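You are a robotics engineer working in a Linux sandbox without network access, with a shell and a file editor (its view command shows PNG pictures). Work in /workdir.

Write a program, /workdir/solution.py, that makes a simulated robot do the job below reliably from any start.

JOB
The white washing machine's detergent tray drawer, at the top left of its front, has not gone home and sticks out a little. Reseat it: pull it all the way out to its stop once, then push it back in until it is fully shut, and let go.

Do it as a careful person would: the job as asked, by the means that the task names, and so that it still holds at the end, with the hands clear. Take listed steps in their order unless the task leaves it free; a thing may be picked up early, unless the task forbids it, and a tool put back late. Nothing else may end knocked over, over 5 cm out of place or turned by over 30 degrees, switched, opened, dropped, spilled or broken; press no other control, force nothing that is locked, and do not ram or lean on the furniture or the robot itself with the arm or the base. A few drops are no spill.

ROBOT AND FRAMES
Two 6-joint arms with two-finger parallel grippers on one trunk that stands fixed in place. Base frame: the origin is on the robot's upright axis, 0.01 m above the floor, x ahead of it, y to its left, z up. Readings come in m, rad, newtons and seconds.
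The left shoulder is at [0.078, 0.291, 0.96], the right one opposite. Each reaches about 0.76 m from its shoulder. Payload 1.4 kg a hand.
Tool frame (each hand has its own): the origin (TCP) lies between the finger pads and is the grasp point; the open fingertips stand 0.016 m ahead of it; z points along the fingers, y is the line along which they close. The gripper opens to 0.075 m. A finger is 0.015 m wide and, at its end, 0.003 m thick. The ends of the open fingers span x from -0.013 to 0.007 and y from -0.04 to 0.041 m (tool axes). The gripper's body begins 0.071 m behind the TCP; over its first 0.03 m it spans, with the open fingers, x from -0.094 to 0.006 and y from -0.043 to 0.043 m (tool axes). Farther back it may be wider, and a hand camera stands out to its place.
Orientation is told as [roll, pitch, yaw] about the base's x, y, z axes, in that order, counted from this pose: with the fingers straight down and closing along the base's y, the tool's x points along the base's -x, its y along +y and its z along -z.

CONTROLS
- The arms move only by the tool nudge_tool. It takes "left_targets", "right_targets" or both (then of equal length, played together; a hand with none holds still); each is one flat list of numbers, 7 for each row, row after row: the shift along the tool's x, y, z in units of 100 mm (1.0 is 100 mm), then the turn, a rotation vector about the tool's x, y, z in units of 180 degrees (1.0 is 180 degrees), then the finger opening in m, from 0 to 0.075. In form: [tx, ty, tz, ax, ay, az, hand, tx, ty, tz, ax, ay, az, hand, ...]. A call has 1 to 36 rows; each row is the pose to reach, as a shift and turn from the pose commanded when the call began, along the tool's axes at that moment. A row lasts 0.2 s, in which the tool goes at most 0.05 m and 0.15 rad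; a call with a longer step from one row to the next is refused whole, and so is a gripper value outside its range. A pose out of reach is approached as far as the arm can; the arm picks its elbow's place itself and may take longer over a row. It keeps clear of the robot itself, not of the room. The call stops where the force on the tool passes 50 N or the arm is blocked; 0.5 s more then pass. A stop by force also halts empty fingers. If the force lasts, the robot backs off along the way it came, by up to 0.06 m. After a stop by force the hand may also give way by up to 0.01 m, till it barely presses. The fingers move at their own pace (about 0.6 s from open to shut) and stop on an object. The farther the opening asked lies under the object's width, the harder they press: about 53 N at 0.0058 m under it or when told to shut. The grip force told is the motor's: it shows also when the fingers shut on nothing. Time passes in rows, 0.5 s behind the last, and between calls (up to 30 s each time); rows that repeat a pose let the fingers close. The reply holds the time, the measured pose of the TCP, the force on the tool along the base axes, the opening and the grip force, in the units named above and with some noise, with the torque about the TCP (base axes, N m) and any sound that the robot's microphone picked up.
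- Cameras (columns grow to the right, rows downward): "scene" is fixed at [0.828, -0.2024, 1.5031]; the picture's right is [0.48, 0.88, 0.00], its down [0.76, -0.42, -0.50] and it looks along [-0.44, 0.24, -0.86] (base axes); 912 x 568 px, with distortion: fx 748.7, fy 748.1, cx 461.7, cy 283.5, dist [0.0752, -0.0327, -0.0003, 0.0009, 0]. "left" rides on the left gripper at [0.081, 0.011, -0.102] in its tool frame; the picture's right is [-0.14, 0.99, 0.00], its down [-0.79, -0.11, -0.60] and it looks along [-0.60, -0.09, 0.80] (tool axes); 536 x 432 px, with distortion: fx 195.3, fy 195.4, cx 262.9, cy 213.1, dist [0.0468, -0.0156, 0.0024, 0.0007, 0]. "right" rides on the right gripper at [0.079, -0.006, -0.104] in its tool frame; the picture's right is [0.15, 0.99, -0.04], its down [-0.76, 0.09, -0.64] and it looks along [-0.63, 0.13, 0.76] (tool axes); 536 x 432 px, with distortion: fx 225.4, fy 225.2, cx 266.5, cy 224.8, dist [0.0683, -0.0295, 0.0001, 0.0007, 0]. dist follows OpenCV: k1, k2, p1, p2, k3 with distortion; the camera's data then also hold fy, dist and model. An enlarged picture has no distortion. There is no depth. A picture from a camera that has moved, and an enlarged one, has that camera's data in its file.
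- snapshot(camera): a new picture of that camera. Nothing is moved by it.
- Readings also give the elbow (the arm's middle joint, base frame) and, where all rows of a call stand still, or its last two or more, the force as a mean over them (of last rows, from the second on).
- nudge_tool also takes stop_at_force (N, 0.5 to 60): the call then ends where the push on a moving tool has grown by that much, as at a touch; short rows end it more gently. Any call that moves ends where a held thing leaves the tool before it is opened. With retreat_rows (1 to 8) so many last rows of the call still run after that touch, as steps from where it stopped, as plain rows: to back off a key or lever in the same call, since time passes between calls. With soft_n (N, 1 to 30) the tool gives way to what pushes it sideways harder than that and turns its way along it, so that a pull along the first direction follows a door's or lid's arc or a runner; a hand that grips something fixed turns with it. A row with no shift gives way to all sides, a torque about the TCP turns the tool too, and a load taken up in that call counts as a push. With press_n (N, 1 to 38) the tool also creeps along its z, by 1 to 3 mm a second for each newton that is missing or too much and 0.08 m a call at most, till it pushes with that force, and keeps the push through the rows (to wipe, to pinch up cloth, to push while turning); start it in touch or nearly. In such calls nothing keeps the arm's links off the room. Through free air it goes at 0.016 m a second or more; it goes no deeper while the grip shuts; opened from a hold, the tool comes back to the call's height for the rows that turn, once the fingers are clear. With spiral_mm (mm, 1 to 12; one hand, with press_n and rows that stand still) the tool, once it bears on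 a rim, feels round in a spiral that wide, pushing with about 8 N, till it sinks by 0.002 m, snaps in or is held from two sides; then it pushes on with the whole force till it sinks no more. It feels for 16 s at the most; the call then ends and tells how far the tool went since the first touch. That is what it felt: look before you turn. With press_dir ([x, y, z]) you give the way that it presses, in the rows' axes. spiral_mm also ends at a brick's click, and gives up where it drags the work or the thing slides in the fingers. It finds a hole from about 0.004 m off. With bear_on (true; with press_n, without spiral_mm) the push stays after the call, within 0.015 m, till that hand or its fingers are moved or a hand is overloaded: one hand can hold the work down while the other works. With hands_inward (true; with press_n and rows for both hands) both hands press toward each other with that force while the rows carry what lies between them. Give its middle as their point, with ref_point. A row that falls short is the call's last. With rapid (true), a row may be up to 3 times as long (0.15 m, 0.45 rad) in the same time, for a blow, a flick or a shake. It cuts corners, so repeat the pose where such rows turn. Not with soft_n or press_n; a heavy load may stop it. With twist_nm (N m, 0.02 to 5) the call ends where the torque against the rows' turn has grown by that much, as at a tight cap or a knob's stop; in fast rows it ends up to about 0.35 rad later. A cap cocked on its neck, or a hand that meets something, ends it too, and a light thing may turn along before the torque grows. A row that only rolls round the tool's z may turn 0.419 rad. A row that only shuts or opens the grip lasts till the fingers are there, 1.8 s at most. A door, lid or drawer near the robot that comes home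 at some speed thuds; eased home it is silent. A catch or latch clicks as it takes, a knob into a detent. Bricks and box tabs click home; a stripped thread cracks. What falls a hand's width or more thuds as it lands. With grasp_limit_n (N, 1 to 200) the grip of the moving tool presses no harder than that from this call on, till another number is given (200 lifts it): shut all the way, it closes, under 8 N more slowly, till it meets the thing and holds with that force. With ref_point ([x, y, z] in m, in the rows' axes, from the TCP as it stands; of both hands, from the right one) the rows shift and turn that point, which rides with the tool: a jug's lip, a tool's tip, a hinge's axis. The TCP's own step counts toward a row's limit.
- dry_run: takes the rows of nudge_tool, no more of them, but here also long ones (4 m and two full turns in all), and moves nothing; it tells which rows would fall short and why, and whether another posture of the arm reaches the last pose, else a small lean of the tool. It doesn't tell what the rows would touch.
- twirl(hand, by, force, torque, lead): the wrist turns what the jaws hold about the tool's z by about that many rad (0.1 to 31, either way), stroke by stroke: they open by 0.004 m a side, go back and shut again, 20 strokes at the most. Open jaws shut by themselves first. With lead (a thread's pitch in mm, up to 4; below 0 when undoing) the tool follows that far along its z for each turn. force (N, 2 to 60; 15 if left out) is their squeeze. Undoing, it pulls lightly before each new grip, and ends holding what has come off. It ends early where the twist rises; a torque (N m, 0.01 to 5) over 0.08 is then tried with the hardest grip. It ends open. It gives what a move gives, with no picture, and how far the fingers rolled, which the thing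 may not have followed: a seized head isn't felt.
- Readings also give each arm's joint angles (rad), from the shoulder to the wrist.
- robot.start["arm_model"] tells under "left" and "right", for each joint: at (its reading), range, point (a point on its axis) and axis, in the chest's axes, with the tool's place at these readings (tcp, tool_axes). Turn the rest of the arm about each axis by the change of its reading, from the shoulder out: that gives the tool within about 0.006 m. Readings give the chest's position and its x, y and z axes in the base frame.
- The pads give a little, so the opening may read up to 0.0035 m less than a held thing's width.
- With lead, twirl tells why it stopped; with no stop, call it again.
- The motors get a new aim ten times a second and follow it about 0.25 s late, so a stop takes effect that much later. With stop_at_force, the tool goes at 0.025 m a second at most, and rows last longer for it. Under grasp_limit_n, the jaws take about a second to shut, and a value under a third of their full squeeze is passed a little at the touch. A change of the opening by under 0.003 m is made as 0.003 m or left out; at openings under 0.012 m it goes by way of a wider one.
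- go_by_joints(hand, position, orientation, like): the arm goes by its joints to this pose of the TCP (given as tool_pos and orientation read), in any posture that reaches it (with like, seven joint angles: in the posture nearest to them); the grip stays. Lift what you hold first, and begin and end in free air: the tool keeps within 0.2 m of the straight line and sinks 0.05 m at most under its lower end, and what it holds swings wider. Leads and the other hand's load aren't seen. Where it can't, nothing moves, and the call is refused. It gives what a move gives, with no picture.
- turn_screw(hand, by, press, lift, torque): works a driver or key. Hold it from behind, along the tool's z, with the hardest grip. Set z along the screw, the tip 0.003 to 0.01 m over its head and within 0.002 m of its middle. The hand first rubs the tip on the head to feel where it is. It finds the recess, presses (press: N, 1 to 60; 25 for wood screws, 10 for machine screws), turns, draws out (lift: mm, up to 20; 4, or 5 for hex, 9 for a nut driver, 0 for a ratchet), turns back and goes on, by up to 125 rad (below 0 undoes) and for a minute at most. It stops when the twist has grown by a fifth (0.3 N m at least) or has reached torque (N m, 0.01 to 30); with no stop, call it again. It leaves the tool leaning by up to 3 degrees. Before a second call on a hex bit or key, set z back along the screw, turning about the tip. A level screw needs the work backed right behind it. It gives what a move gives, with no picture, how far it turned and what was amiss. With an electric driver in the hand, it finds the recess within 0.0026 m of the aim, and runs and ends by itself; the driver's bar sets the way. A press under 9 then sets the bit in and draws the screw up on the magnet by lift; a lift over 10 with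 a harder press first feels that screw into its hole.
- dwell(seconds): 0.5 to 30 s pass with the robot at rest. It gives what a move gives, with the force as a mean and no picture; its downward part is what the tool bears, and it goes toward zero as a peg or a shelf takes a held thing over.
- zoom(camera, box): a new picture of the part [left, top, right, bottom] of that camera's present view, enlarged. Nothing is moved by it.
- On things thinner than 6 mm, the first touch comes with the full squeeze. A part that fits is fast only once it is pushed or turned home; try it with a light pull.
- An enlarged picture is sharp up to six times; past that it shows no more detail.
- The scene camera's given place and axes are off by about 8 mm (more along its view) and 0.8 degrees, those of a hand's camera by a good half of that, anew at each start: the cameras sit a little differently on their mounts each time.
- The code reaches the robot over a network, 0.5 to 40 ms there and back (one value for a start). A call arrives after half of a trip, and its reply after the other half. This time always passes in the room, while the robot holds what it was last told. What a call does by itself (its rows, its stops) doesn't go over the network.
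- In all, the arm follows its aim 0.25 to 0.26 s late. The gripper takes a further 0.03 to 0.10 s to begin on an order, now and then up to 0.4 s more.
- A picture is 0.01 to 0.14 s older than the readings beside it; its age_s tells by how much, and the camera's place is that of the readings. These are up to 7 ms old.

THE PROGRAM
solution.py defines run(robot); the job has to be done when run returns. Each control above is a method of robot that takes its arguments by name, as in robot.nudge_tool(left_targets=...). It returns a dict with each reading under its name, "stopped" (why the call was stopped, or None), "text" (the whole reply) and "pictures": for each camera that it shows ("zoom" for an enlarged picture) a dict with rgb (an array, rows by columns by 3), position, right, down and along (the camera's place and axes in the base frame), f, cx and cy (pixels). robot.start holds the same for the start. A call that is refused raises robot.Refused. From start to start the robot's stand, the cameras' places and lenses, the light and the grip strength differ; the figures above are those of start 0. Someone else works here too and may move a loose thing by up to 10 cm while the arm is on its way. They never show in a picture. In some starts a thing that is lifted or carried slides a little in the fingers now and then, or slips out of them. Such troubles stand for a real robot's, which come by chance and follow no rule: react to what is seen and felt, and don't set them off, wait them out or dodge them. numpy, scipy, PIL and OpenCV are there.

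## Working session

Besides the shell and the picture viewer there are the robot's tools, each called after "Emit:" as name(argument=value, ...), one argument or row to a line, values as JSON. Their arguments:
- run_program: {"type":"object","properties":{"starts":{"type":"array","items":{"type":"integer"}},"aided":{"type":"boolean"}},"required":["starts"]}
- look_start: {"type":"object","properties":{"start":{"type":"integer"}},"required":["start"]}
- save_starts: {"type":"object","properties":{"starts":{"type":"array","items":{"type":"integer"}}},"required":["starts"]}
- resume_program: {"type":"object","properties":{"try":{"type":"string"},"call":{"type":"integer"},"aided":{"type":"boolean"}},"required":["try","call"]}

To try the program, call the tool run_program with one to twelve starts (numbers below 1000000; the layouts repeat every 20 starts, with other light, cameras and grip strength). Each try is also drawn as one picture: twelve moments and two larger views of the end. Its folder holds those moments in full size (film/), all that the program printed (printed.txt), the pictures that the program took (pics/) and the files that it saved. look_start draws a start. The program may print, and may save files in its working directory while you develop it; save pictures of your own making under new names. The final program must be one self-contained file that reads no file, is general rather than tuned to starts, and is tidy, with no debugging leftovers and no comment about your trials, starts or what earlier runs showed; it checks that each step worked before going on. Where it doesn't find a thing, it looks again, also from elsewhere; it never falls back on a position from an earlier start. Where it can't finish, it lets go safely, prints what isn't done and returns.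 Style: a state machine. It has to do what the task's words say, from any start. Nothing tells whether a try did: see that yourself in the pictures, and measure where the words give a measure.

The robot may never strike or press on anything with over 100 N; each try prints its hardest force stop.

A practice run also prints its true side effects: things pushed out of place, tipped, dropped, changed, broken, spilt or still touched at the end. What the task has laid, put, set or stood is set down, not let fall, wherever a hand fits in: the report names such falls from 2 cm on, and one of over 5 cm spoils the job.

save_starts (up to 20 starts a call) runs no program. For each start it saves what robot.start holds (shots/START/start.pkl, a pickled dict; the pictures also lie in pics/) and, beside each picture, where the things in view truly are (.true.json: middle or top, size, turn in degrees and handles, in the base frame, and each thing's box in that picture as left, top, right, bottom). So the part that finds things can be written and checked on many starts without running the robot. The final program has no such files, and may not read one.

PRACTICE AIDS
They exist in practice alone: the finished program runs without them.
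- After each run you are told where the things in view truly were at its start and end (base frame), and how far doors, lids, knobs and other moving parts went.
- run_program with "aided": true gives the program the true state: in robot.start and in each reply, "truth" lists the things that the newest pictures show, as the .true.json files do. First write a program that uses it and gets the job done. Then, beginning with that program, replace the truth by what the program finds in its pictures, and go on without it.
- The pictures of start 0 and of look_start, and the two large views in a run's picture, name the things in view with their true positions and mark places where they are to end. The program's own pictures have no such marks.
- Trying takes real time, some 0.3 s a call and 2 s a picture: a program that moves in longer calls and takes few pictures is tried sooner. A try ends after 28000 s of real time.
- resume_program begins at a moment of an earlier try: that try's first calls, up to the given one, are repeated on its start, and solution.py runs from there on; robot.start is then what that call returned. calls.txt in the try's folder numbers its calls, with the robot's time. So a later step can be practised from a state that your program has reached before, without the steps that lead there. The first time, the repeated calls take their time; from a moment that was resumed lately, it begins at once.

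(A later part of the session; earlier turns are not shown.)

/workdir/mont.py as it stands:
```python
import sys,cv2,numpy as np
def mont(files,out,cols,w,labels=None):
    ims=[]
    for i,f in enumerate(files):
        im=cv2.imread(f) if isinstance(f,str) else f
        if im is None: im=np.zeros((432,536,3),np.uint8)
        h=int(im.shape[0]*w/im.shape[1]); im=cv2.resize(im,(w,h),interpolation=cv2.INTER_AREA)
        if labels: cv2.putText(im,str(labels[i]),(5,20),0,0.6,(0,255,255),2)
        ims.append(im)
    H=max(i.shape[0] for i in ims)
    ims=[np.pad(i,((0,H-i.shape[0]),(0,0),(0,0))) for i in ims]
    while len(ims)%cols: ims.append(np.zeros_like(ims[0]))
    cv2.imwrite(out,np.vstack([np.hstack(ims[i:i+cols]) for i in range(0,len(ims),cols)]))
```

View /workdir/m.png

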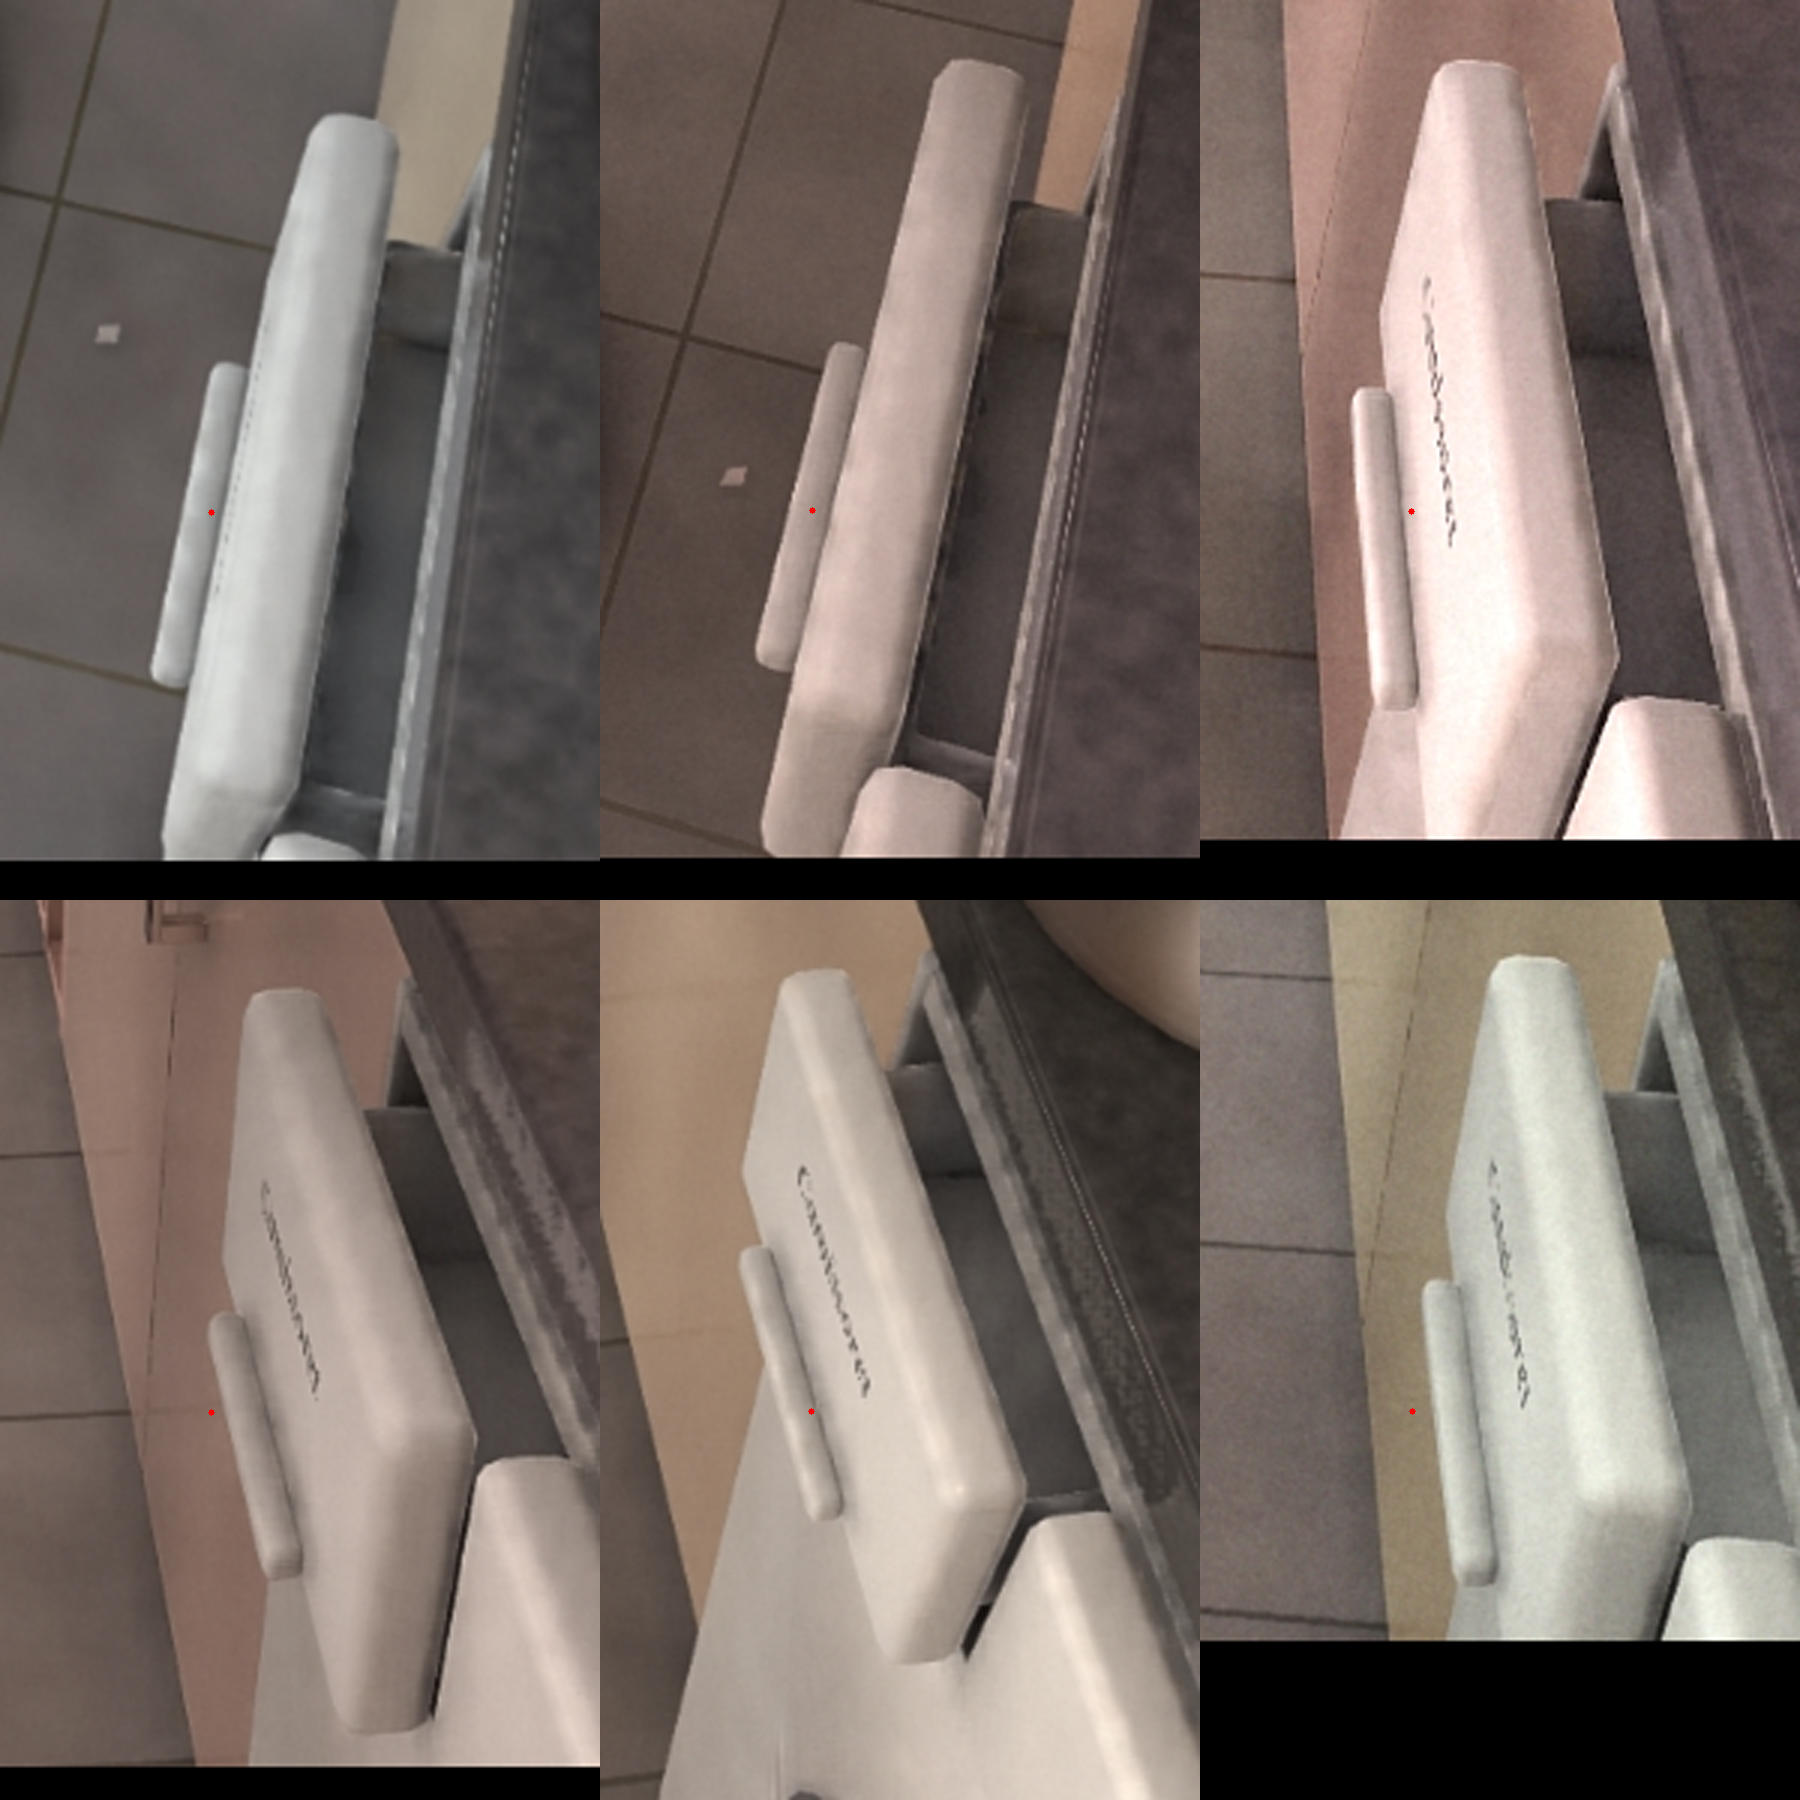

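```bash
cd /workdir; cat > kin.py <<'E'
import numpy as np,pickle,json,os
from scipy.spatial.transform import Rotation as Rot
from scipy.optimize import least_squares
def fk(m,q):
    R=np.eye(3);t=np.zeros(3);pts=[]
    for i in range(7):
        a=np.array(m['axis'][i]);p=np.array(m['point'][i])
        pts.append(R@p+t)
        Ri=Rot.from_rotvec(a*(q[i]-m['at'][i])).as_matrix()
        t=R@(p-Ri@p)+t;R=R@Ri
    return R@np.array(m['tcp'])+t+[0,0,.96],R@np.array(m['tool_axes']).T,np.array(pts)+[0,0,.96]
def ik(m,p,Rt,q0=None):
    idx=[0,1,3,4,5,6];rg=np.array(m['range'])[idx]
    def f(x):
        q=np.zeros(7);q[idx]=x
        a,b,_=fk(m,q)
        return np.r_[a-p,0.2*Rot.from_matrix(b@Rt.T).as_rotvec()]
    r=least_squares(f,np.array(q0 if q0 is not None else m['at'])[idx],bounds=(rg[:,0],rg[:,1]))
    return r.x,np.linalg.norm(r.fun)
if __name__=='__main__':
  np.set_printoptions(precision=2,suppress=True)
  for i in [0,2,3,6,7,11,16]:
    s=pickle.load(open(f'shots/{i}/start.pkl','rb'));m=s['arm_model']['right']
    t=json.load(open(f'shots/{i}/pics/000_scene.true.json'))['things'][0]
    h=np.array(t['handles'][0]);n=-np.array(t['axis']);n/=np.linalg.norm(n)
    for sg in (1,-1):
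        y=np.array([0,0,sg]);R=np.c_[np.cross(y,n),y,n]
        for d in (0.02,-0.14,-0.25):
            print(i,sg,d,*ik(m,h+d*n,R))
E
python3 kin.py
cat > solution.py <<'E'
import numpy as np, pickle
from scipy.spatial.transform import Rotation as Rot
R0=np.diag([-1.,1,-1])
def pose(r):
    return np.array(r['right_tool_pos']),Rot.from_euler('xyz',r['right_orientation']).as_matrix()@R0
def run(robot):
    log=[robot.start]; st={'r':robot.start}
    def move(p,R,g,**kw):
        p0,Ra=pose(st['r'])
        d=Ra.T@(p-p0); w=Rot.from_matrix(Ra.T@R).as_rotvec()
        n=int(max(np.linalg.norm(d)/0.03,np.linalg.norm(w)/0.13))+1
        rows=[]
        for k in list(range(1,n+1))+[n]:
            rows+=list(d*10*k/n)+list(w/np.pi*k/n)+[g]
        r=robot.nudge_tool(right_targets=[float(x) for x in rows],**kw); st['r']=r
        print(r['text'], list(r.get('pictures',{})), [k for k in r])
        print('err',pose(r)[0]-p,Rot.from_matrix(pose(r)[1]@R.T).as_rotvec())
    t=[t for t in robot.start['truth'] if 'drawer' in t['name']][0] if isinstance(robot.start['truth'],list) else None
    print(robot.start['truth'])
    h=np.array(t['handles'][0]);n=-np.array(t['axis']);n/=np.linalg.norm(n)
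    up=np.array([0,0,1.]); left=np.cross(up,n)
    def ori(z,sg):
        y=up*sg; return np.c_[np.cross(y,z),y,z]
    def snap(c='right'):
        r=robot.snapshot(camera=c); log.append(r)
    p0,_=pose(robot.start)
    move(p0,ori(np.array([1.,0,0]),-1),0.075); snap()
    move(h-0.25*n,ori(n,-1),0.075); snap(); snap('scene')
    move(h-0.15*n,ori(n,-1),0.075); snap()
    move(h-0.07*n,ori(n,-1),0.075); snap(); snap('scene')
    log.append(robot.zoom(camera='right',box=[134,50,402,266]))
    move(h-0.04*n,ori(n,-1),0.04); snap(); snap('scene'); snap('left')
    move(h-0.2*n,ori(n,-1),0.0); snap()
    pickle.dump(log,open('log.pkl','wb'))
E
```

```text
0 1 0.02 [ 0.25  1.64  0.81 -0.88  0.99  1.57] 5.445132844348198e-10
0 1 -0.14 [ 0.05  1.31  1.73 -1.46  0.79  1.57] 1.8068155789356925e-10
0 1 -0.25 [-0.17  1.17  2.07 -1.54  0.55  1.46] 0.015043760264754189
0 -1 0.02 [ 0.39  1.47  1.22 -1.12  1.14 -1.57] 2.3813450024679656e-09
0 -1 -0.14 [ 0.21  1.18  2.01 -1.54  0.94 -1.62] 0.015624017608133521
0 -1 -0.25 [-0.04  1.01  2.37 -1.54  0.65 -1.78] 0.03881696643691362
2 1 0.02 [ 0.47  1.32  1.73 -1.48  1.3   1.57] 2.3590102965039855e-08
2 1 -0.14 [ 0.27  0.97  2.4  -1.54  1.03  1.43] 0.05283569905268559
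2 1 -0.25 [-0.05  0.87  2.72 -1.54  0.65  1.19] 0.07260434771627035
2 -1 0.02 [ 0.67  1.3   1.81 -1.54  1.5  -1.57] 0.00028003167823336517
2 -1 -0.14 [ 0.63  0.87  2.53 -1.54  1.46 -1.58] 0.06621462092468025
2 -1 -0.25 [ 0.42  0.6   2.96 -1.54  1.18 -1.68] 0.09901283207037317
3 1 0.02 [ 0.21  2.06  0.25 -0.69  0.96  1.53] 0.018307007962728414
3 1 -0.14 [-0.02  1.68  1.32 -1.43  0.69  1.57] 8.012845979787703e-12
3 1 -0.25 [-0.24  1.56  1.67 -1.54  0.45  1.46] 0.0115341895142181
3 -1 0.02 [ 0.34  1.86  0.78 -1.07  1.04 -1.57] 8.500858913974607e-08
3 -1 -0.14 [ 0.12  1.54  1.68 -1.54  0.8  -1.65] 0.019209029243979443
3 -1 -0.25 [-0.16  1.42  2.02 -1.54  0.48 -1.86] 0.03735579387918827
6 1 0.02 [ 0.32  1.72  0.67 -0.82  1.    1.57] 6.238444195444634e-13
6 1 -0.14 [ 0.12  1.35  1.67 -1.45  0.8   1.57] 4.008042787269239e-08
6 1 -0.25 [-0.09  1.21  2.02 -1.54  0.57  1.46] 0.015073300494358266
6 -1 0.02 [ 0.46  1.52  1.14 -1.09  1.14 -1.57] 1.3622002118792037e-08
6 -1 -0.14 [ 0.28  1.23  1.96 -1.54  0.95 -1.61] 0.014842400955943151
6 -1 -0.25 [ 0.04  1.06  2.33 -1.54  0.66 -1.78] 0.03937970049583169
7 1 0.02 [ 0.21  2.01  0.24 -0.59  1.02  1.5 ] 0.04243480372482849
7 1 -0.14 [-0.01  1.73  1.09 -1.25  0.7   1.57] 7.409632441568776e-11
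7 1 -0.25 [-0.21  1.62  1.49 -1.54  0.5   1.57] 1.6956363703900704e-05
7 -1 0.02 [ 0.32  2.06  0.26 -0.73  1.04 -1.58] 0.007988941409282899
7 -1 -0.14 [ 0.12  1.62  1.5  -1.54  0.83 -1.57] 0.000873979899659431
7 -1 -0.25 [-0.11  1.44  1.89 -1.54  0.55 -1.76] 0.027286260567519947
11 1 0.02 [ 0.1   1.66  0.9  -0.99  0.98  1.57] 2.2959106368582712e-08
11 1 -0.14 [-0.11  1.38  1.74 -1.54  0.76  1.57] 0.0011108499205373919
11 1 -0.25 [-0.35  1.23  2.06 -1.54  0.5   1.41] 0.02014040927357647
11 -1 0.02 [ 0.25  1.51  1.27 -1.22  1.13 -1.57] 1.893946145852608e-10
11 -1 -0.14 [ 0.04  1.22  2.03 -1.54  0.89 -1.66] 0.02595035044033991
11 -1 -0.25 [-0.24  1.1   2.36 -1.54  0.56 -1.86] 0.044811969650893395
16 1 0.02 [ 0.09  1.75  1.   -1.18  1.    1.57] 1.3533019963642885e-08
16 1 -0.14 [-0.15  1.49  1.75 -1.54  0.72  1.47] 0.020652938723030752
16 1 -0.25 [-0.42  1.39  2.06 -1.54  0.43  1.27] 0.03302707416202922
16 -1 0.02 [ 0.25  1.65  1.31 -1.39  1.16 -1.57] 1.5896329290885985e-08
16 -1 -0.14 [ 0.    1.34  2.04 -1.54  0.84 -1.74] 0.048734401020233395
16 -1 -0.25 [-0.36  1.31  2.33 -1.54  0.41 -2.04] 0.058721826738523206
```

Emit:
run_program(
  starts=[0],
  aided=true,
)

```text
start 0: the program ran to its end; ended at 8 s after 17 calls; force stops 0; side effects: none; picture: runs/003_start0/film.png
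truly, at the start (base frame, m): detergent drawer middle [0.713, 0.022, 0.827], slid to 0.0216 (shut 0.0, open 0.162); steel mixing bowl middle [0.717, 0.213, 1.001], turned -143.0 degrees; dish brush middle [0.678, 0.472, 0.965], turned -123.0 degrees
truly, at the end (base frame, m): detergent drawer middle [0.713, 0.022, 0.827], slid to 0.0216 (shut 0.0, open 0.162); steel mixing bowl middle [0.717, 0.213, 1.001], turned -143.0 degrees; dish brush middle [0.678, 0.472, 0.965], turned -123.0 degrees
truly, parts that move: detergent drawer slides from 0 (shut) to 162 (open) mm: 21.6 at the start, 21.6 to 21.6 on the way, 21.6 at the end
ht_grip_force: 0.1
right_joint angles: [0.852, 0.333, 0.0, 2.889, -1.504, 2.389, -1.419]
right_elbow: [0.13, -0.2202, 1.209]
right hand out of reach, approached as far as the arm can: row 1 (row 1: joint 4 at its end (1 is at the shoulder); short by 0.019 m and 0.052 rad)
right joints allow a turn about the tool's z of: [2.443, 0.0]
chest position: [-0.0001, -0.0, 0.96]
chest axes: [[1.0, 0.0, 0.0], [0.0, 1.0, 0.0], [0.0, 0.0, 1.0]] [] ['stopped', 'text', 't', 'left_tool_pos', 'left_orientation', 'left_wrist_force', 'left_moment', 'left_finger_gap', 'left_grip_force', 'left_joint angles', 'left_elbow', 'right_tool_pos', 'right_orientation', 'right_wrist_force', 'right_moment', 'right_finger_gap', 'right_grip_force', 'right_joint angles', 'right_elbow', 'right hand out of reach, approached as far as the arm can', "right joints allow a turn about the tool's z of", 'chest position', 'chest axes', 'truth', 'pictures']
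err [-0.27083499 -0.1214469   0.1389    ] [-0.00113626  0.11429161 -0.80028532]
t: 8.4
left_tool_pos: [0.3716, 0.1342, 0.9291]
left_orientation: [0.005, -0.009, -0.003]
left_wrist_force: [-0.9, 0.5, -0.4]
left_moment: [-0.01, 0.02, 0.0]
left_finger_gap: 0.075
left_grip_force: 0.0
left_joint angles: [0.44, 0.473, 0.0, 1.44, 1.223, 1.58, 0.436]
left_elbow: [0.187, 0.2401, 1.195]
right_tool_pos: [0.3751, -0.1733, 0.9288]
right_orientation: [-1.464, -0.044, 1.608]
right_wrist_force: [-1.9, -0.4, 3.7]
right_moment: [-0.09, 0.12, -0.07]
right_finger_gap: 0.0
right_grip_force: 40.9
right_joint angles: [0.834, 0.34, 0.0, 2.883, -1.503, 2.358, -1.421]
right_elbow: [0.133, -0.2201, 1.2089]
right hand out of reach, approached as far as the arm can: row 1 (row 1: joint 4 at its end (1 is at the shoulder); short by 0.023 m and 0.087 rad)
right joints allow a turn about the tool's z of: [2.618, 0.0]
chest position: [-0.0001, -0.0, 0.96]
chest axes: [[1.0, 0.0, 0.0], [0.0, 1.0, 0.0], [0.0, 0.0, 1.0]] [] ['stopped', 'text', 't', 'left_tool_pos', 'left_orientation', 'left_wrist_force', 'left_moment', 'left_finger_gap', 'left_grip_force', 'left_joint angles', 'left_elbow', 'right_tool_pos', 'right_orientation', 'right_wrist_force', 'right_moment', 'right_finger_gap', 'right_grip_force', 'right_joint angles', 'right_elbow', 'right hand out of reach, approached as far as the arm can', "right joints allow a turn about the tool's z of", 'chest position', 'chest axes', 'truth', 'pictures']
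err [-0.15857494 -0.0030345   0.1368    ] [-0.00496258  0.11840976 -0.78717635]
```

Emit:
save_starts(
  starts=[20,21,22,23,24,25,27,42,44,45,47,62,64,65,1002,1007,5002,5007,5016,5006],
)

```text
shots/20: start.pkl, pics/000_scene.true.json, pics/000_right.true.json, pics/000_left.true.json
shots/21: start.pkl, pics/000_scene.true.json, pics/000_right.true.json, pics/000_left.true.json
shots/22: start.pkl, pics/000_scene.true.json, pics/000_right.true.json, pics/000_left.true.json
shots/23: start.pkl, pics/000_scene.true.json, pics/000_right.true.json, pics/000_left.true.json
shots/24: start.pkl, 
shots/25: start.pkl, 
shots/27: start.pkl, pics/000_scene.true.json, pics/000_right.true.json, pics/000_left.true.json
shots/42: start.pkl, pics/000_scene.true.json, pics/000_right.true.json, pics/000_left.true.json
shots/44: start.pkl, 
shots/45: start.pkl, pics/000_scene.true.json, pics/000_right.true.json, pics/000_left.true.json
shots/47: start.pkl, pics/000_scene.true.json, pics/000_right.true.json, pics/000_left.true.json
shots/62: start.pkl, pics/000_scene.true.json, pics/000_right.true.json, pics/000_left.true.json
shots/64: start.pkl, pics/000_scene.true.json, pics/000_right.true.json, pics/000_left.true.json
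shots/65: start.pkl, 
shots/1002: start.pkl, pics/000_scene.true.json, pics/000_right.true.json, pics/000_left.true.json
shots/1007: start.pkl, pics/000_scene.true.json, pics/000_right.true.json, pics/000_left.true.json
shots/5002: start.pkl, pics/000_scene.true.json, pics/000_right.true.json, pics/000_left.true.json
shots/5007: start.pkl, pics/000_scene.true.json, pics/000_right.true.json, pics/000_left.true.json
shots/5016: start.pkl, pics/000_scene.true.json, pics/000_right.true.json, pics/000_left.true.json
shots/5006: start.pkl, pics/000_scene.true.json, pics/000_right.true.json, pics/000_left.true.json
```

```bash
cd /workdir; grep -v -e ^left -e ^chest runs/003_start0/printed.txt | head -14 | cut -c1-400; cat runs/003_start0/calls.txt | cut -c1-150 | head -5; ls runs/003_start0 runs/003_start0/pics | head -30; cat > feas.py <<'E'
from kin import *
import glob
np.set_printoptions(precision=2,suppress=True,linewidth=200)
up=np.array([0,0,1.])
def ori(n,pitch,yaw,sg):
    h=Rot.from_rotvec(up*yaw).apply(n)
    z=h*np.cos(pitch)-up*np.sin(pitch); y=sg*(up*np.cos(pitch)+h*np.sin(pitch))
    return np.c_[np.cross(y,z),y,z]
if __name__=='__main__':
 for i in [0,2,3,7,16,17]:
    s=pickle.load(open(f'shots/{i}/start.pkl','rb'));m=s['arm_model']['right']
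    t=json.load(open(f'shots/{i}/pics/000_scene.true.json'))['things'][0]
    h=np.array(t['handles'][0]);n=-np.array(t['axis']);n/=np.linalg.norm(n)
    print(i,h)
    for pitch in range(0,41,8):
        o=''
        for sg in (1,-1):
          for yaw in range(-30,31,15):
            e=[ik(m,h+d*n,ori(n,np.radians(pitch),np.radians(yaw),sg))[1]<1e-3 for d in (0.025,-0.165)]
            o+=' '+('ok' if all(e) else ('.' if e[0] else 'F')+('.' if e[1] else 'N'))
          o+='  |'
        print('  ',pitch,'\t',o)
E
python3 feas.py
```

```text
[{'name': 'detergent drawer', 'centre': [0.713, 0.022, 0.827], 'handles': [[0.669, -0.023, 0.792]], 'moves': 'slides', 'axis': [-0.68, -0.74, 0.0], 'now': 0.0216, 'shut_open': [0.0, 0.162]}, {'name': 'steel mixing bowl', 'centre': [0.717, 0.213, 1.001], 'size': [0.254, 0.242, 0.114], 'yaw': -143.0, 'tilt': 180, 'foot_top_z': [0.944, 1.058]}, {'name': 'dish brush', 'centre': [0.678, 0.472, 0.965], 
t: 4.0
right_tool_pos: [0.3464, -0.185, 0.9397]
right_orientation: [-1.492, -0.049, 1.503]
right_wrist_force: [0.7, 0.5, 0.4]
right_moment: [-0.01, 0.04, -0.04]
right_finger_gap: 0.075
right_grip_force: 0.0
right_joint angles: [0.939, 0.276, 0.0, 2.927, -1.485, 2.569, -1.398]
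right_elbow: [0.114, -0.226, 1.2141]
right hand out of reach, approached as far as the arm can: row 17 (row 17: joint 4 at its end (1 is at the shoulder); short by 0.001 m and 0.105 rad)
right joints allow a turn about the tool's z of: [1.745, 0.0]
err [ 0.0005 -0.0006 -0.0018] [ 0.05162583  0.07708938 -0.06581719]
t: 4.7
1 4.0 s nudge_tool
2 4.0 s snapshot
3 4.7 s nudge_tool
4 4.7 s snapshot
5 4.8 s snapshot
runs/003_start0:
calls.txt
film
film.png
log.pkl
pics
printed.txt
solution.py

runs/003_start0/pics:
000_left.json
000_left.png
000_right.json
000_right.png
000_scene.json
000_scene.png
002_right.json
002_right.png
004_right.json
004_right.png
005_scene.json
005_scene.png
007_right.json
007_right.png
009_right.json
009_right.png
010_scene.json
010_scene.png
011_zoom.json
011_zoom.png
0 [ 0.67 -0.02  0.79]
   0 	  .N .N ok F. F.  | .N .N .N .N ok  |
   8 	  .N ok ok F. F.  | .N .N ok ok .N  |
   16 	  ok ok ok F. F.  | ok ok ok ok .N  |
   24 	  ok ok ok F. F.  | ok ok ok .N FN  |
   32 	  ok ok ok F. F.  | ok ok ok .N FN  |
   40 	  ok ok F. F. F.  | ok ok ok FN FN  |
2 [0.52 0.03 0.79]
   0 	  .N .N .N .N .N  | .N .N .N .N .N  |
   8 	  .N .N .N .N ok  | .N .N .N .N .N  |
   16 	  .N .N .N ok ok  | ok .N .N .N ok  |
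   24 	  ok ok ok ok ok  | ok ok ok ok .N  |
   32 	  ok ok ok ok ok  | ok ok ok ok .N  |
   40 	  ok ok ok ok ok  | ok ok ok ok FN  |
3 [ 0.68 -0.05  0.7 ]
   0 	  .N .N F. F. F.  | .N .N .N FN F.  |
   8 	  .N ok F. F. F.  | .N .N .N ok FN  |
   16 	  ok ok F. F. F.  | ok ok ok .N FN  |
   24 	  ok ok F. F. F.  | ok ok ok .N FN  |
   32 	  ok ok F. F. F.  | ok ok ok FN FN  |
   40 	  ok ok F. F. F.  | ok ok .N FN FN  |
7 [ 0.71 -0.04  0.7 ]
   0 	  FN F. F. F. FN  | FN FN FN F. F.  |
   8 	  ok F. F. F. FN  | F. ok ok F. FN  |
   16 	  ok F. F. F. FN  | ok ok ok FN FN  |
   24 	  ok F. F. F. FN  | ok ok ok FN FN  |
   32 	  ok F. F. F. FN  | F. ok ok FN FN  |
   40 	  F. F. F. F. FN  | F. F. FN FN FN  |
16 [ 0.65 -0.13  0.71]
   0 	  .N .N .N .N F.  | .N .N .N .N .N  |
   8 	  .N .N .N ok F.  | .N .N .N .N .N  |
   16 	  .N .N ok ok F.  | .N .N .N ok .N  |
   24 	  ok ok ok ok F.  | ok ok ok .N FN  |
   32 	  ok ok ok ok F.  | ok ok ok .N FN  |
   40 	  ok ok ok ok F.  | ok ok ok FN FN  |
17 [ 0.61 -0.03  0.77]
   0 	  .N .N .N .N F.  | .N .N .N .N .N  |
   8 	  .N .N .N ok ok  | .N .N .N .N ok  |
   16 	  .N ok ok ok ok  | .N .N .N ok .N  |
   24 	  ok ok ok ok ok  | ok ok ok ok FN  |
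   32 	  ok ok ok ok F.  | ok ok ok .N FN  |
   40 	  ok ok ok ok F.  | ok ok ok .N FN  |
```

```bash
cd /workdir; python3 -c "
import pickle,json,os,numpy as np
for i in sorted(map(int,os.listdir('shots')),key=lambda i:(i%20,i)):
    if i%20 not in (0,1,2,3,4,5,6,7,16): continue
    s=pickle.load(open(f'shots/{i}/start.pkl','rb'))
    f=f'shots/{i}/pics/000_scene.true.json'
    p=s['pictures']['scene']
    o=''
    if os.path.exists(f):
        for t in json.load(open(f))['things']:
            if 'drawer' in t['name']: o=(t['handles'][0],t['now'],t['shut_open'][1],round(np.degrees(np.arctan2(-t['axis'][1],-t['axis'][0]))))
    print(i,s['left_tool_pos'],s['right_tool_pos'],'cam',p['position'].round(2),o)
"; python3 -c "
from mont import *
mont([f'runs/003_start0/pics/{n}.png' for n in ['002_right','005_scene']],'m.png',2,800)"
```

```text
0 [0.3716, 0.134, 0.9291] [0.3459, -0.1844, 0.9415] cam [ 0.83 -0.2   1.5 ] ([0.669, -0.023, 0.792], 0.0216, 0.162, 47)
20 [0.316, 0.1091, 0.9583] [0.2965, -0.1522, 0.9983] cam [ 0.93 -0.37  1.32] ([0.669, -0.023, 0.792], 0.0216, 0.162, 47)
1 [0.3311, 0.0541, 0.8716] [0.4071, -0.2833, 0.8451] cam [ 0.91 -0.54  1.68] ([0.673, -0.103, 0.702], 0.019, 0.143, 45)
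21 [0.3324, 0.0303, 0.8663] [0.4207, -0.327, 0.8896] cam [ 0.83 -0.31  1.4 ] ([0.673, -0.103, 0.702], 0.019, 0.143, 45)
2 [0.3624, 0.1551, 0.9322] [0.362, -0.1581, 0.8997] cam [ 0.74 -0.2   1.43] ([0.523, 0.026, 0.788], 0.0212, 0.159, 43)
22 [0.2753, 0.4503, 0.9781] [0.4103, -0.2534, 0.9261] cam [-0.12  0.59  1.87] ([0.523, 0.026, 0.788], 0.0212, 0.159, 43)
42 [0.2735, 0.4472, 0.9952] [0.3386, -0.2015, 0.9646] cam [ 0.73 -0.2   1.49] ([0.523, 0.026, 0.788], 0.0212, 0.159, 43)
62 [0.2749, 0.4497, 0.9598] [0.334, -0.2089, 0.9573] cam [ 0.69 -0.2   1.51] ([0.523, 0.026, 0.788], 0.0212, 0.159, 43)
1002 [0.2733, 0.4472, 0.9863] [0.2899, -0.165, 1.0191] cam [ 0.56 -0.26  1.52] ([0.523, 0.026, 0.788], 0.0212, 0.159, 43)
5002 [0.2765, 0.4524, 0.9677] [0.3062, -0.1329, 0.9817] cam [-0.09  0.66  1.33] ([0.523, 0.026, 0.788], 0.0212, 0.159, 43)
3 [0.3323, 0.043, 0.8568] [0.3308, -0.2133, 0.8562] cam [ 0.9  -0.31  1.33] ([0.676, -0.047, 0.697], 0.0188, 0.141, 49)
23 [0.3313, 0.0478, 0.8562] [0.3809, -0.239, 0.8952] cam [ 0.97 -0.27  1.28] ([0.676, -0.047, 0.697], 0.0188, 0.141, 49)
4 [0.3856, 0.0854, 0.8458] [0.4402, -0.33, 0.8644] cam [ 0.79 -0.38  1.37] 
24 [0.3842, 0.0911, 0.8571] [0.3682, -0.3008, 0.9328] cam [ 1.02 -0.62  1.52] 
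44 [0.3281, 0.0651, 0.8543] [0.3275, -0.3024, 0.9035] cam [ 0.76 -0.33  1.41] 
64 [0.3797, 0.4505, 0.8993] [0.4088, -0.326, 0.8428] cam [ 0.67 -0.44  1.44] ([0.638, -0.098, 0.703], 0.0189, 0.142, 40)
5 [0.379, 0.1135, 0.8877] [0.3329, -0.2113, 0.8728] cam [ 0.96 -0.26  1.3 ] 
25 [0.3775, 0.1186, 0.8658] [0.38, -0.1909, 0.9342] cam [ 0.84 -0.31  1.37] 
45 [0.3548, 0.4867, 0.9119] [0.3551, -0.173, 0.8659] cam [ 0.8  -0.26  1.47] ([0.683, -0.019, 0.699], 0.019, 0.142, 51)
65 [0.3776, 0.1172, 0.8963] [0.3899, -0.2039, 0.8808] cam [ 0.93 -0.25  1.32] 
6 [0.2731, 0.4459, 0.9958] [0.2859, -0.1729, 1.0077] cam [ 1.   -0.22  1.3 ] ([0.655, 0.019, 0.782], 0.021, 0.158, 51)
5006 [0.274, 0.4469, 0.9484] [0.2985, -0.1491, 1.0045] cam [ 0.76 -0.2   1.54] ([0.655, 0.019, 0.782], 0.021, 0.158, 51)
7 [0.3864, 0.0857, 0.8683] [0.3387, -0.2025, 0.8891] cam [ 1.02 -0.38  1.2 ] ([0.714, -0.044, 0.704], 0.0191, 0.143, 49)
27 [0.3628, 0.4791, 0.9281] [0.3787, -0.2614, 0.8974] cam [0.07 0.49 1.5 ] ([0.714, -0.044, 0.704], 0.0191, 0.143, 49)
47 [0.3278, 0.0686, 0.8835] [0.3387, -0.2024, 0.9027] cam [ 0.93 -0.4   1.29] ([0.714, -0.044, 0.704], 0.0191, 0.143, 49)
1007 [0.3265, 0.0751, 0.8958] [0.3581, -0.2285, 0.8807] cam [ 0.96 -0.42  1.25] ([0.714, -0.044, 0.704], 0.0191, 0.143, 49)
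5007 [0.3807, 0.1085, 0.862] [0.4152, -0.2165, 0.901] cam [ 0.97 -0.26  1.32] ([0.714, -0.044, 0.704], 0.0191, 0.143, 49)
16 [0.3331, 0.0449, 0.8983] [0.3616, -0.2896, 0.8549] cam [ 0.85 -0.56  1.18] ([0.648, -0.13, 0.708], 0.0191, 0.144, 38)
5016 [0.3327, 0.0342, 0.9128] [0.3424, -0.3103, 0.9116] cam [0.3  0.32 1.42] ([0.648, -0.13, 0.708], 0.0191, 0.144, 38)
```

View /workdir/m.png

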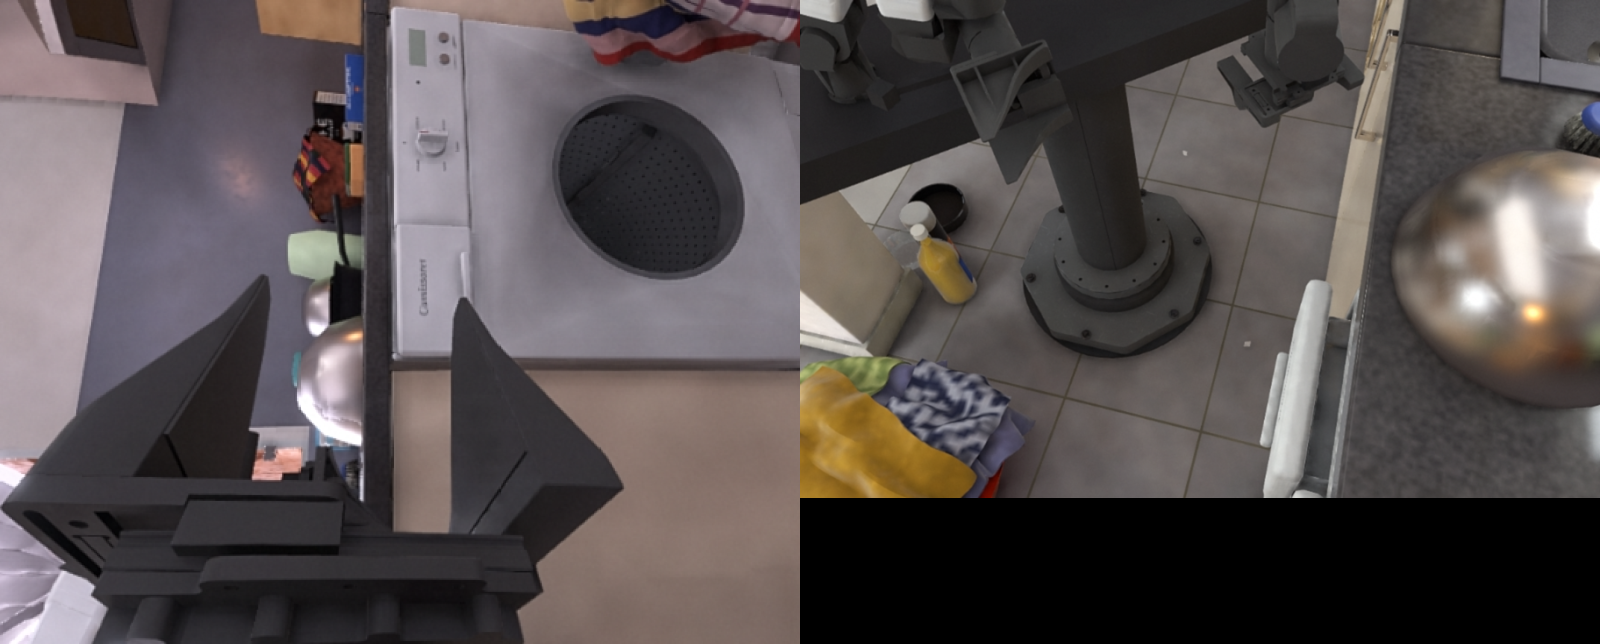

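```bash
cd /workdir; cat > solution.py <<'E'
import numpy as np, pickle
from scipy.spatial.transform import Rotation as Rot
np.set_printoptions(precision=3,suppress=True,linewidth=200)
R0=np.diag([-1.,1,-1])
def pose(r):
    return np.array(r['right_tool_pos']),Rot.from_euler('xyz',r['right_orientation']).as_matrix()@R0
KNOWN=('stopped','text','t','truth','pictures','chest position','chest axes',"right joints allow a turn about the tool's z of")
def run(robot):
    log=[robot.start]; st={'r':robot.start}
    t=[t for t in robot.start['truth'] if 'drawer' in t['name']][0]
    h=np.array(t['handles'][0]);n=-np.array(t['axis']);n/=np.linalg.norm(n)
    up=np.array([0,0,1.]); left=np.cross(up,n); F=np.array([n,left,up])
    def show(tag,r):
        now=[x['now'] for x in r['truth'] if 'drawer' in x['name']]
        print(tag,r['t'],'pos',(F@(pose(r)[0]-h)*1000).round(1),'F',(F@r['right_wrist_force']).round(1),'gap',r['right_finger_gap'],r['right_grip_force'],now,r['stopped'],{k:v for k,v in r.items() if k not in KNOWN and not k.startswith(('left_','right_'))},list(r['pictures']))
    def rel(d,w,g,step=0.03,tag='',**kw):
        n=int(max(np.linalg.norm(d)/step,np.linalg.norm(w)/0.13))+1
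        rows=[]
        for k in list(range(1,n+1))+[n,n]:
            rows+=list(d*10*k/n)+list(w/np.pi*k/n)+[g]
        r=robot.nudge_tool(right_targets=[float(x) for x in rows],**kw); st['r']=r
        show(tag,r)
    def move(p,R,g,**kw):
        p0,Ra=pose(st['r'])
        rel(Ra.T@(p-p0),Rot.from_matrix(Ra.T@R).as_rotvec(),g,**kw); r=st['r']
        print('   err',pose(r)[0]-p,Rot.from_matrix(pose(r)[1]@R.T).as_rotvec(),r['right_joint angles'])
    def shift(d,g,**kw):
        rel(pose(st['r'])[1].T@d,np.zeros(3),g,**kw)
    def ori(hh,pitch):
        z=hh*np.cos(pitch)-up*np.sin(pitch); y=-(up*np.cos(pitch)+hh*np.sin(pitch))
        return np.c_[np.cross(y,z),y,z]
    def snap(c='right'):
        r=robot.snapshot(camera=c); log.append(r); show('  snap '+c,r)
    p0,_=pose(robot.start)
    move(p0,ori(np.array([1.,0,0]),0.55),0.075); snap()
    R=ori(n,0.38)
    move(h-0.17*n+0.05*up,R,0.075); snap()
    move(h-0.08*n+0.02*up,R,0.075); snap()
    log.append(robot.zoom(camera='right',box=[134,50,402,266]))
    move(h-0.04*n+0.005*up,R,0.04); snap()
    shift(0.04*n,0.04,step=0.004,stop_at_force=8,tag='touch'); snap(); snap('scene')
    shift(0*n,0.0,tag='close'); snap(); log.append(robot.zoom(camera='scene',box=[420,380,660,530]))
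    for i in range(6):
        shift(-0.03*n,0.0,step=0.005,tag='pull',stop_at_force=30); snap()
        if st['r']['stopped']: break
    snap('scene')
    for i in range(7):
        shift(0.03*n,0.0,step=0.005,tag='push',stop_at_force=30); snap()
        if st['r']['stopped']: break
    shift(0*n,0.04,tag='open')
    shift(-0.08*n,0.04,tag='back'); snap()
    pickle.dump(log,open('log.pkl','wb'))
E
```

```text
(no output)
```

Emit:
run_program(
  starts=[0],
  aided=true,
)

```text
start 0: the program crashed; ended at 4 s after 2 calls; force stops 0; side effects: none; picture: runs/005_start0/film.png
truly, at the start (base frame, m): detergent drawer middle [0.713, 0.022, 0.827], slid to 0.0216 (shut 0.0, open 0.162); steel mixing bowl middle [0.717, 0.213, 1.001], turned -143.0 degrees; dish brush middle [0.678, 0.472, 0.965], turned -123.0 degrees
truly, at the end (base frame, m): detergent drawer middle [0.713, 0.022, 0.827], slid to 0.0216 (shut 0.0, open 0.162); steel mixing bowl middle [0.717, 0.213, 1.001], turned -143.0 degrees; dish brush middle [0.678, 0.472, 0.965], turned -123.0 degrees
truly, parts that move: detergent drawer slides from 0 (shut) to 162 (open) mm: 21.6 at the start, 21.6 to 21.6 on the way, 21.6 at the end
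 3.8 pos [-336.4  129.5  148.7] F [ 1.8 -1.1  0.5] gap 0.075 0.0 [0.0216] None {} []
   err [ 0.     0.001 -0.001] [0.003 0.005 0.   ] [0.838, -0.271, 0.0, 2.651, -0.063, 2.253, -1.04]
Traceback (most recent call last):
  File "solution.py", line 35, in run
    move(p0,ori(np.array([1.,0,0]),0.55),0.075); snap()
                                                 ~~~~^^
  File "solution.py", line 33, in snap
    r=robot.snapshot(camera=c); log.append(r); show('  snap '+c,r)
                                               ~~~~^^^^^^^^^^^^^^^
  File "solution.py", line 15, in show
    print(tag,r['t'],'pos',(F@(pose(r)[0]-h)*1000).round(1),'F',(F@r['right_wrist_force']).round(1),'gap',r['right_finger_gap'],r['right_grip_force'],now,r['stopped'],{k:v for k,v in r.items() if k not in KNOWN and not k.startswith(('left_','right_'))},list(r['pictures']))
              ~^^^^^
KeyError: 't'
```

```bash
cd /workdir; python3 - <<'E'
s=open('solution.py').read()
s=s.replace("log.append(r); show('  snap '+c,r)","r['at']={k:v for k,v in st['r'].items() if k!='pictures'}; log.append(r)")
s=s.replace("    pickle.dump","    print(log[1].keys(),log[1]['text'],log[4]['text'],{k:(v if k!='rgb' else v.shape) for k,v in log[4]['pictures']['zoom'].items()})\n    pickle.dump")
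open('solution.py','w').write(s)
E
```

```text
(no output)
```

Emit:
run_program(
  starts=[0],
  aided=true,
)

```text
start 0: the program ran to its end; ended at 47 s after 45 calls; force stops 1, the hardest at 58 N; side effects: none; picture: runs/006_start0/film.png
truly, at the start (base frame, m): detergent drawer middle [0.713, 0.022, 0.827], slid to 0.0216 (shut 0.0, open 0.162); steel mixing bowl middle [0.717, 0.213, 1.001], turned -143.0 degrees; dish brush middle [0.678, 0.472, 0.965], turned -123.0 degrees
truly, at the end (base frame, m): detergent drawer middle [0.728, 0.038, 0.827], slid to 0.0001 (shut 0.0, open 0.162); steel mixing bowl middle [0.717, 0.213, 1.001], turned -143.0 degrees; dish brush middle [0.678, 0.472, 0.965], turned -123.0 degrees
truly, parts that move: detergent drawer slides from 0 (shut) to 162 (open) mm: 21.6 at the start, -0 to 21.6 on the way, 0.1 at the end; washing machine programme dial turns from 0 (shut) to 300 (open) degrees: 0 at the start, 0 to 0 on the way, 0 at the end
d in row 11 (right hand): the force on the tool changed by as much as was asked; the commanded pose now lies on the row's line, as far along as the tool got {'stopped in row 11 (right hand)': "the force on the tool changed by as much as was asked; the commanded pose now lies on the row's line, as far along as the tool got"} []
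close 13.8 pos [-9.6 -0.7 -1.2] F [ 2.2 -0.  -0.9] gap 0.0 40.8 [0.0173] None {} []
pull 16.2 pos [-38.6   1.6  -8.5] F [ 4.3 -2.  -3.6] gap 0.0 40.8 [0.0173] None {} []
pull 18.6 pos [-69.    1.5  -8.1] F [ 3.6 -0.9 -3.8] gap 0.0 40.8 [0.0173] None {} []
pull 20.9 pos [-97.9   1.2  -7.9] F [ 3.8 -1.6 -3.2] gap 0.0 41.2 [0.0173] None {} []
pull 23.3 pos [-128.7    0.4   -8.2] F [ 2.1 -1.1 -3.3] gap 0.0 41.0 [0.0173] None {} []
pull 25.4 pos [-159.1    1.1   -8.4] F [ 1.7 -2.2 -2.9] gap 0.0 40.9 [0.0173] None {} []
pull 27.6 pos [-188.5    0.3   -7.6] F [ 1.5 -0.4 -1.4] gap 0.0 40.5 [0.0173] None {} []
push 30.0 pos [-157.3   -2.1    6.8] F [-1.8  0.9  1.9] gap 0.0 41.2 [0.0173] None {} []
push 32.3 pos [-127.3   -2.     6. ] F [-3.1  1.5  2.8] gap 0.0 40.6 [0.0173] None {} []
push 34.7 pos [-97.8  -2.2   6.2] F [-2.6  0.6  1.3] gap 0.0 41.0 [0.0173] None {} []
push 37.0 pos [-67.7  -2.1   6.5] F [-2.9  1.4  2.1] gap 0.0 41.0 [0.0173] None {} []
push 39.4 pos [-37.7  -2.4   5.3] F [-3.8  1.6  2.4] gap 0.0 41.0 [0.0173] None {} []
push 41.8 pos [-7.7 -1.9  5.4] F [-4.2  1.3  1.1] gap 0.0 41.0 [0.0173] None {} []
push 44.1 pos [18.9 -6.2  3.2] F [-11.1   4.4   3.7] gap 0.0 40.7 [0.002] None {} []
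open 45.0 pos [ 18.2 -10.4  16.3] F [-8.6  4.   3.9] gap 0.0199 0.1 [-0.0] stopped in row 1 (right hand): the force on the tool passed its limit at 58 N (the readings are from after the stop); the commanded pose is now the measured one {'heard': 'thud', 'stops so far': '1, the hardest at 58 N', 'stopped in row 1 (right hand)': 'the force on the tool passed its limit at 58 N (the readings are from after the stop); the commanded pose is now the measured one'} []
back 46.6 pos [-61.5  -8.    1.7] F [ 3.9 -1.4 -2.2] gap 0.0398 0.0 [0.0001] None {'stops so far': '1, the hardest at 58 N'} []
dict_keys(['stopped', 'text', 'taken', 'truth', 'pictures', 'at']) taken 2.04 times; it has an f, cx and cy of its own {'position': array([ 0.61 , -0.204,  0.86 ]), 'right': array([-0.145, -0.4  , -0.905]), 'down': array([-0.989,  0.041,  0.14 ]), 'along': array([-0.019,  0.916, -0.401]), 'f': 460.4, 'cx': 265.3, 'cy': 348.5, 'age_s': 0.04, 'rgb': (434, 536, 3)}
```

```bash
cd /workdir; head -10 runs/006_start0/printed.txt | cut -c1-200; ls runs/006_start0/pics/*.png | head -14 | xargs -n1 basename | tr '\n' ' '; python3 -c "
from mont import *
import glob
f=sorted(glob.glob('runs/006_start0/pics/*.png'))
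f=f[3:12]
ims=[cv2.imread(x) for x in f]
ims=[cv2.rotate(i,cv2.ROTATE_90_CLOCKWISE) if i.shape[1]==536 else i for i in ims]
mont(ims[:6]+ims[7:],'m.png',4,480)"
```

```text
 3.8 pos [-335.5  129.4  148.5] F [ 2.6 -1.1  0.4] gap 0.075 0.0 [0.0216] None {} []
   err [ 0.001  0.002 -0.001] [ 0.009  0.007 -0.002] [0.836, -0.267, 0.0, 2.646, -0.059, 2.25, -1.035]
 6.3 pos [-173.1   -0.3   54.6] F [-2.3  2.   2.3] gap 0.075 0.0 [0.0216] None {} []
   err [-0.002 -0.003  0.005] [-0.007 -0.008 -0.005] [0.185, 0.667, 0.0, 2.258, -0.895, 0.99, -1.848]
 8.1 pos [-79.3  -1.4  24.6] F [-3.7  1.9  2.6] gap 0.075 0.0 [0.0216] None {} []
   err [ 0.002 -0.     0.005] [ 0.    -0.016  0.011] [0.305, 0.935, 0.0, 1.859, -0.805, 1.084, -1.791]
 9.5 pos [-39.9  -0.7   4.2] F [-3.8  1.9  2.6] gap 0.04 0.1 [0.0216] None {} []
   err [ 0.001 -0.    -0.001] [ 0.     0.003 -0.002] [0.351, 1.068, 0.0, 1.648, -0.719, 1.133, -1.758]
touch 12.2 pos [-7.8 -1.   1.7] F [ 1.2 -0.7 -1.6] gap 0.04 0.1 [0.0186] stopped in row 11 (right hand): the force on the tool changed by as much as was asked; the commanded pose now lies on the row's
close 13.8 pos [-9.6 -0.7 -1.2] F [ 2.2 -0.  -0.9] gap 0.0 40.8 [0.0173] None {} []
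000_left.png 000_right.png 000_scene.png 002_right.png 005_right.png 007_right.png 008_zoom.png 010_right.png 013_right.png 014_scene.png 016_right.png 017_zoom.png 019_right.png 022_right.png 
```

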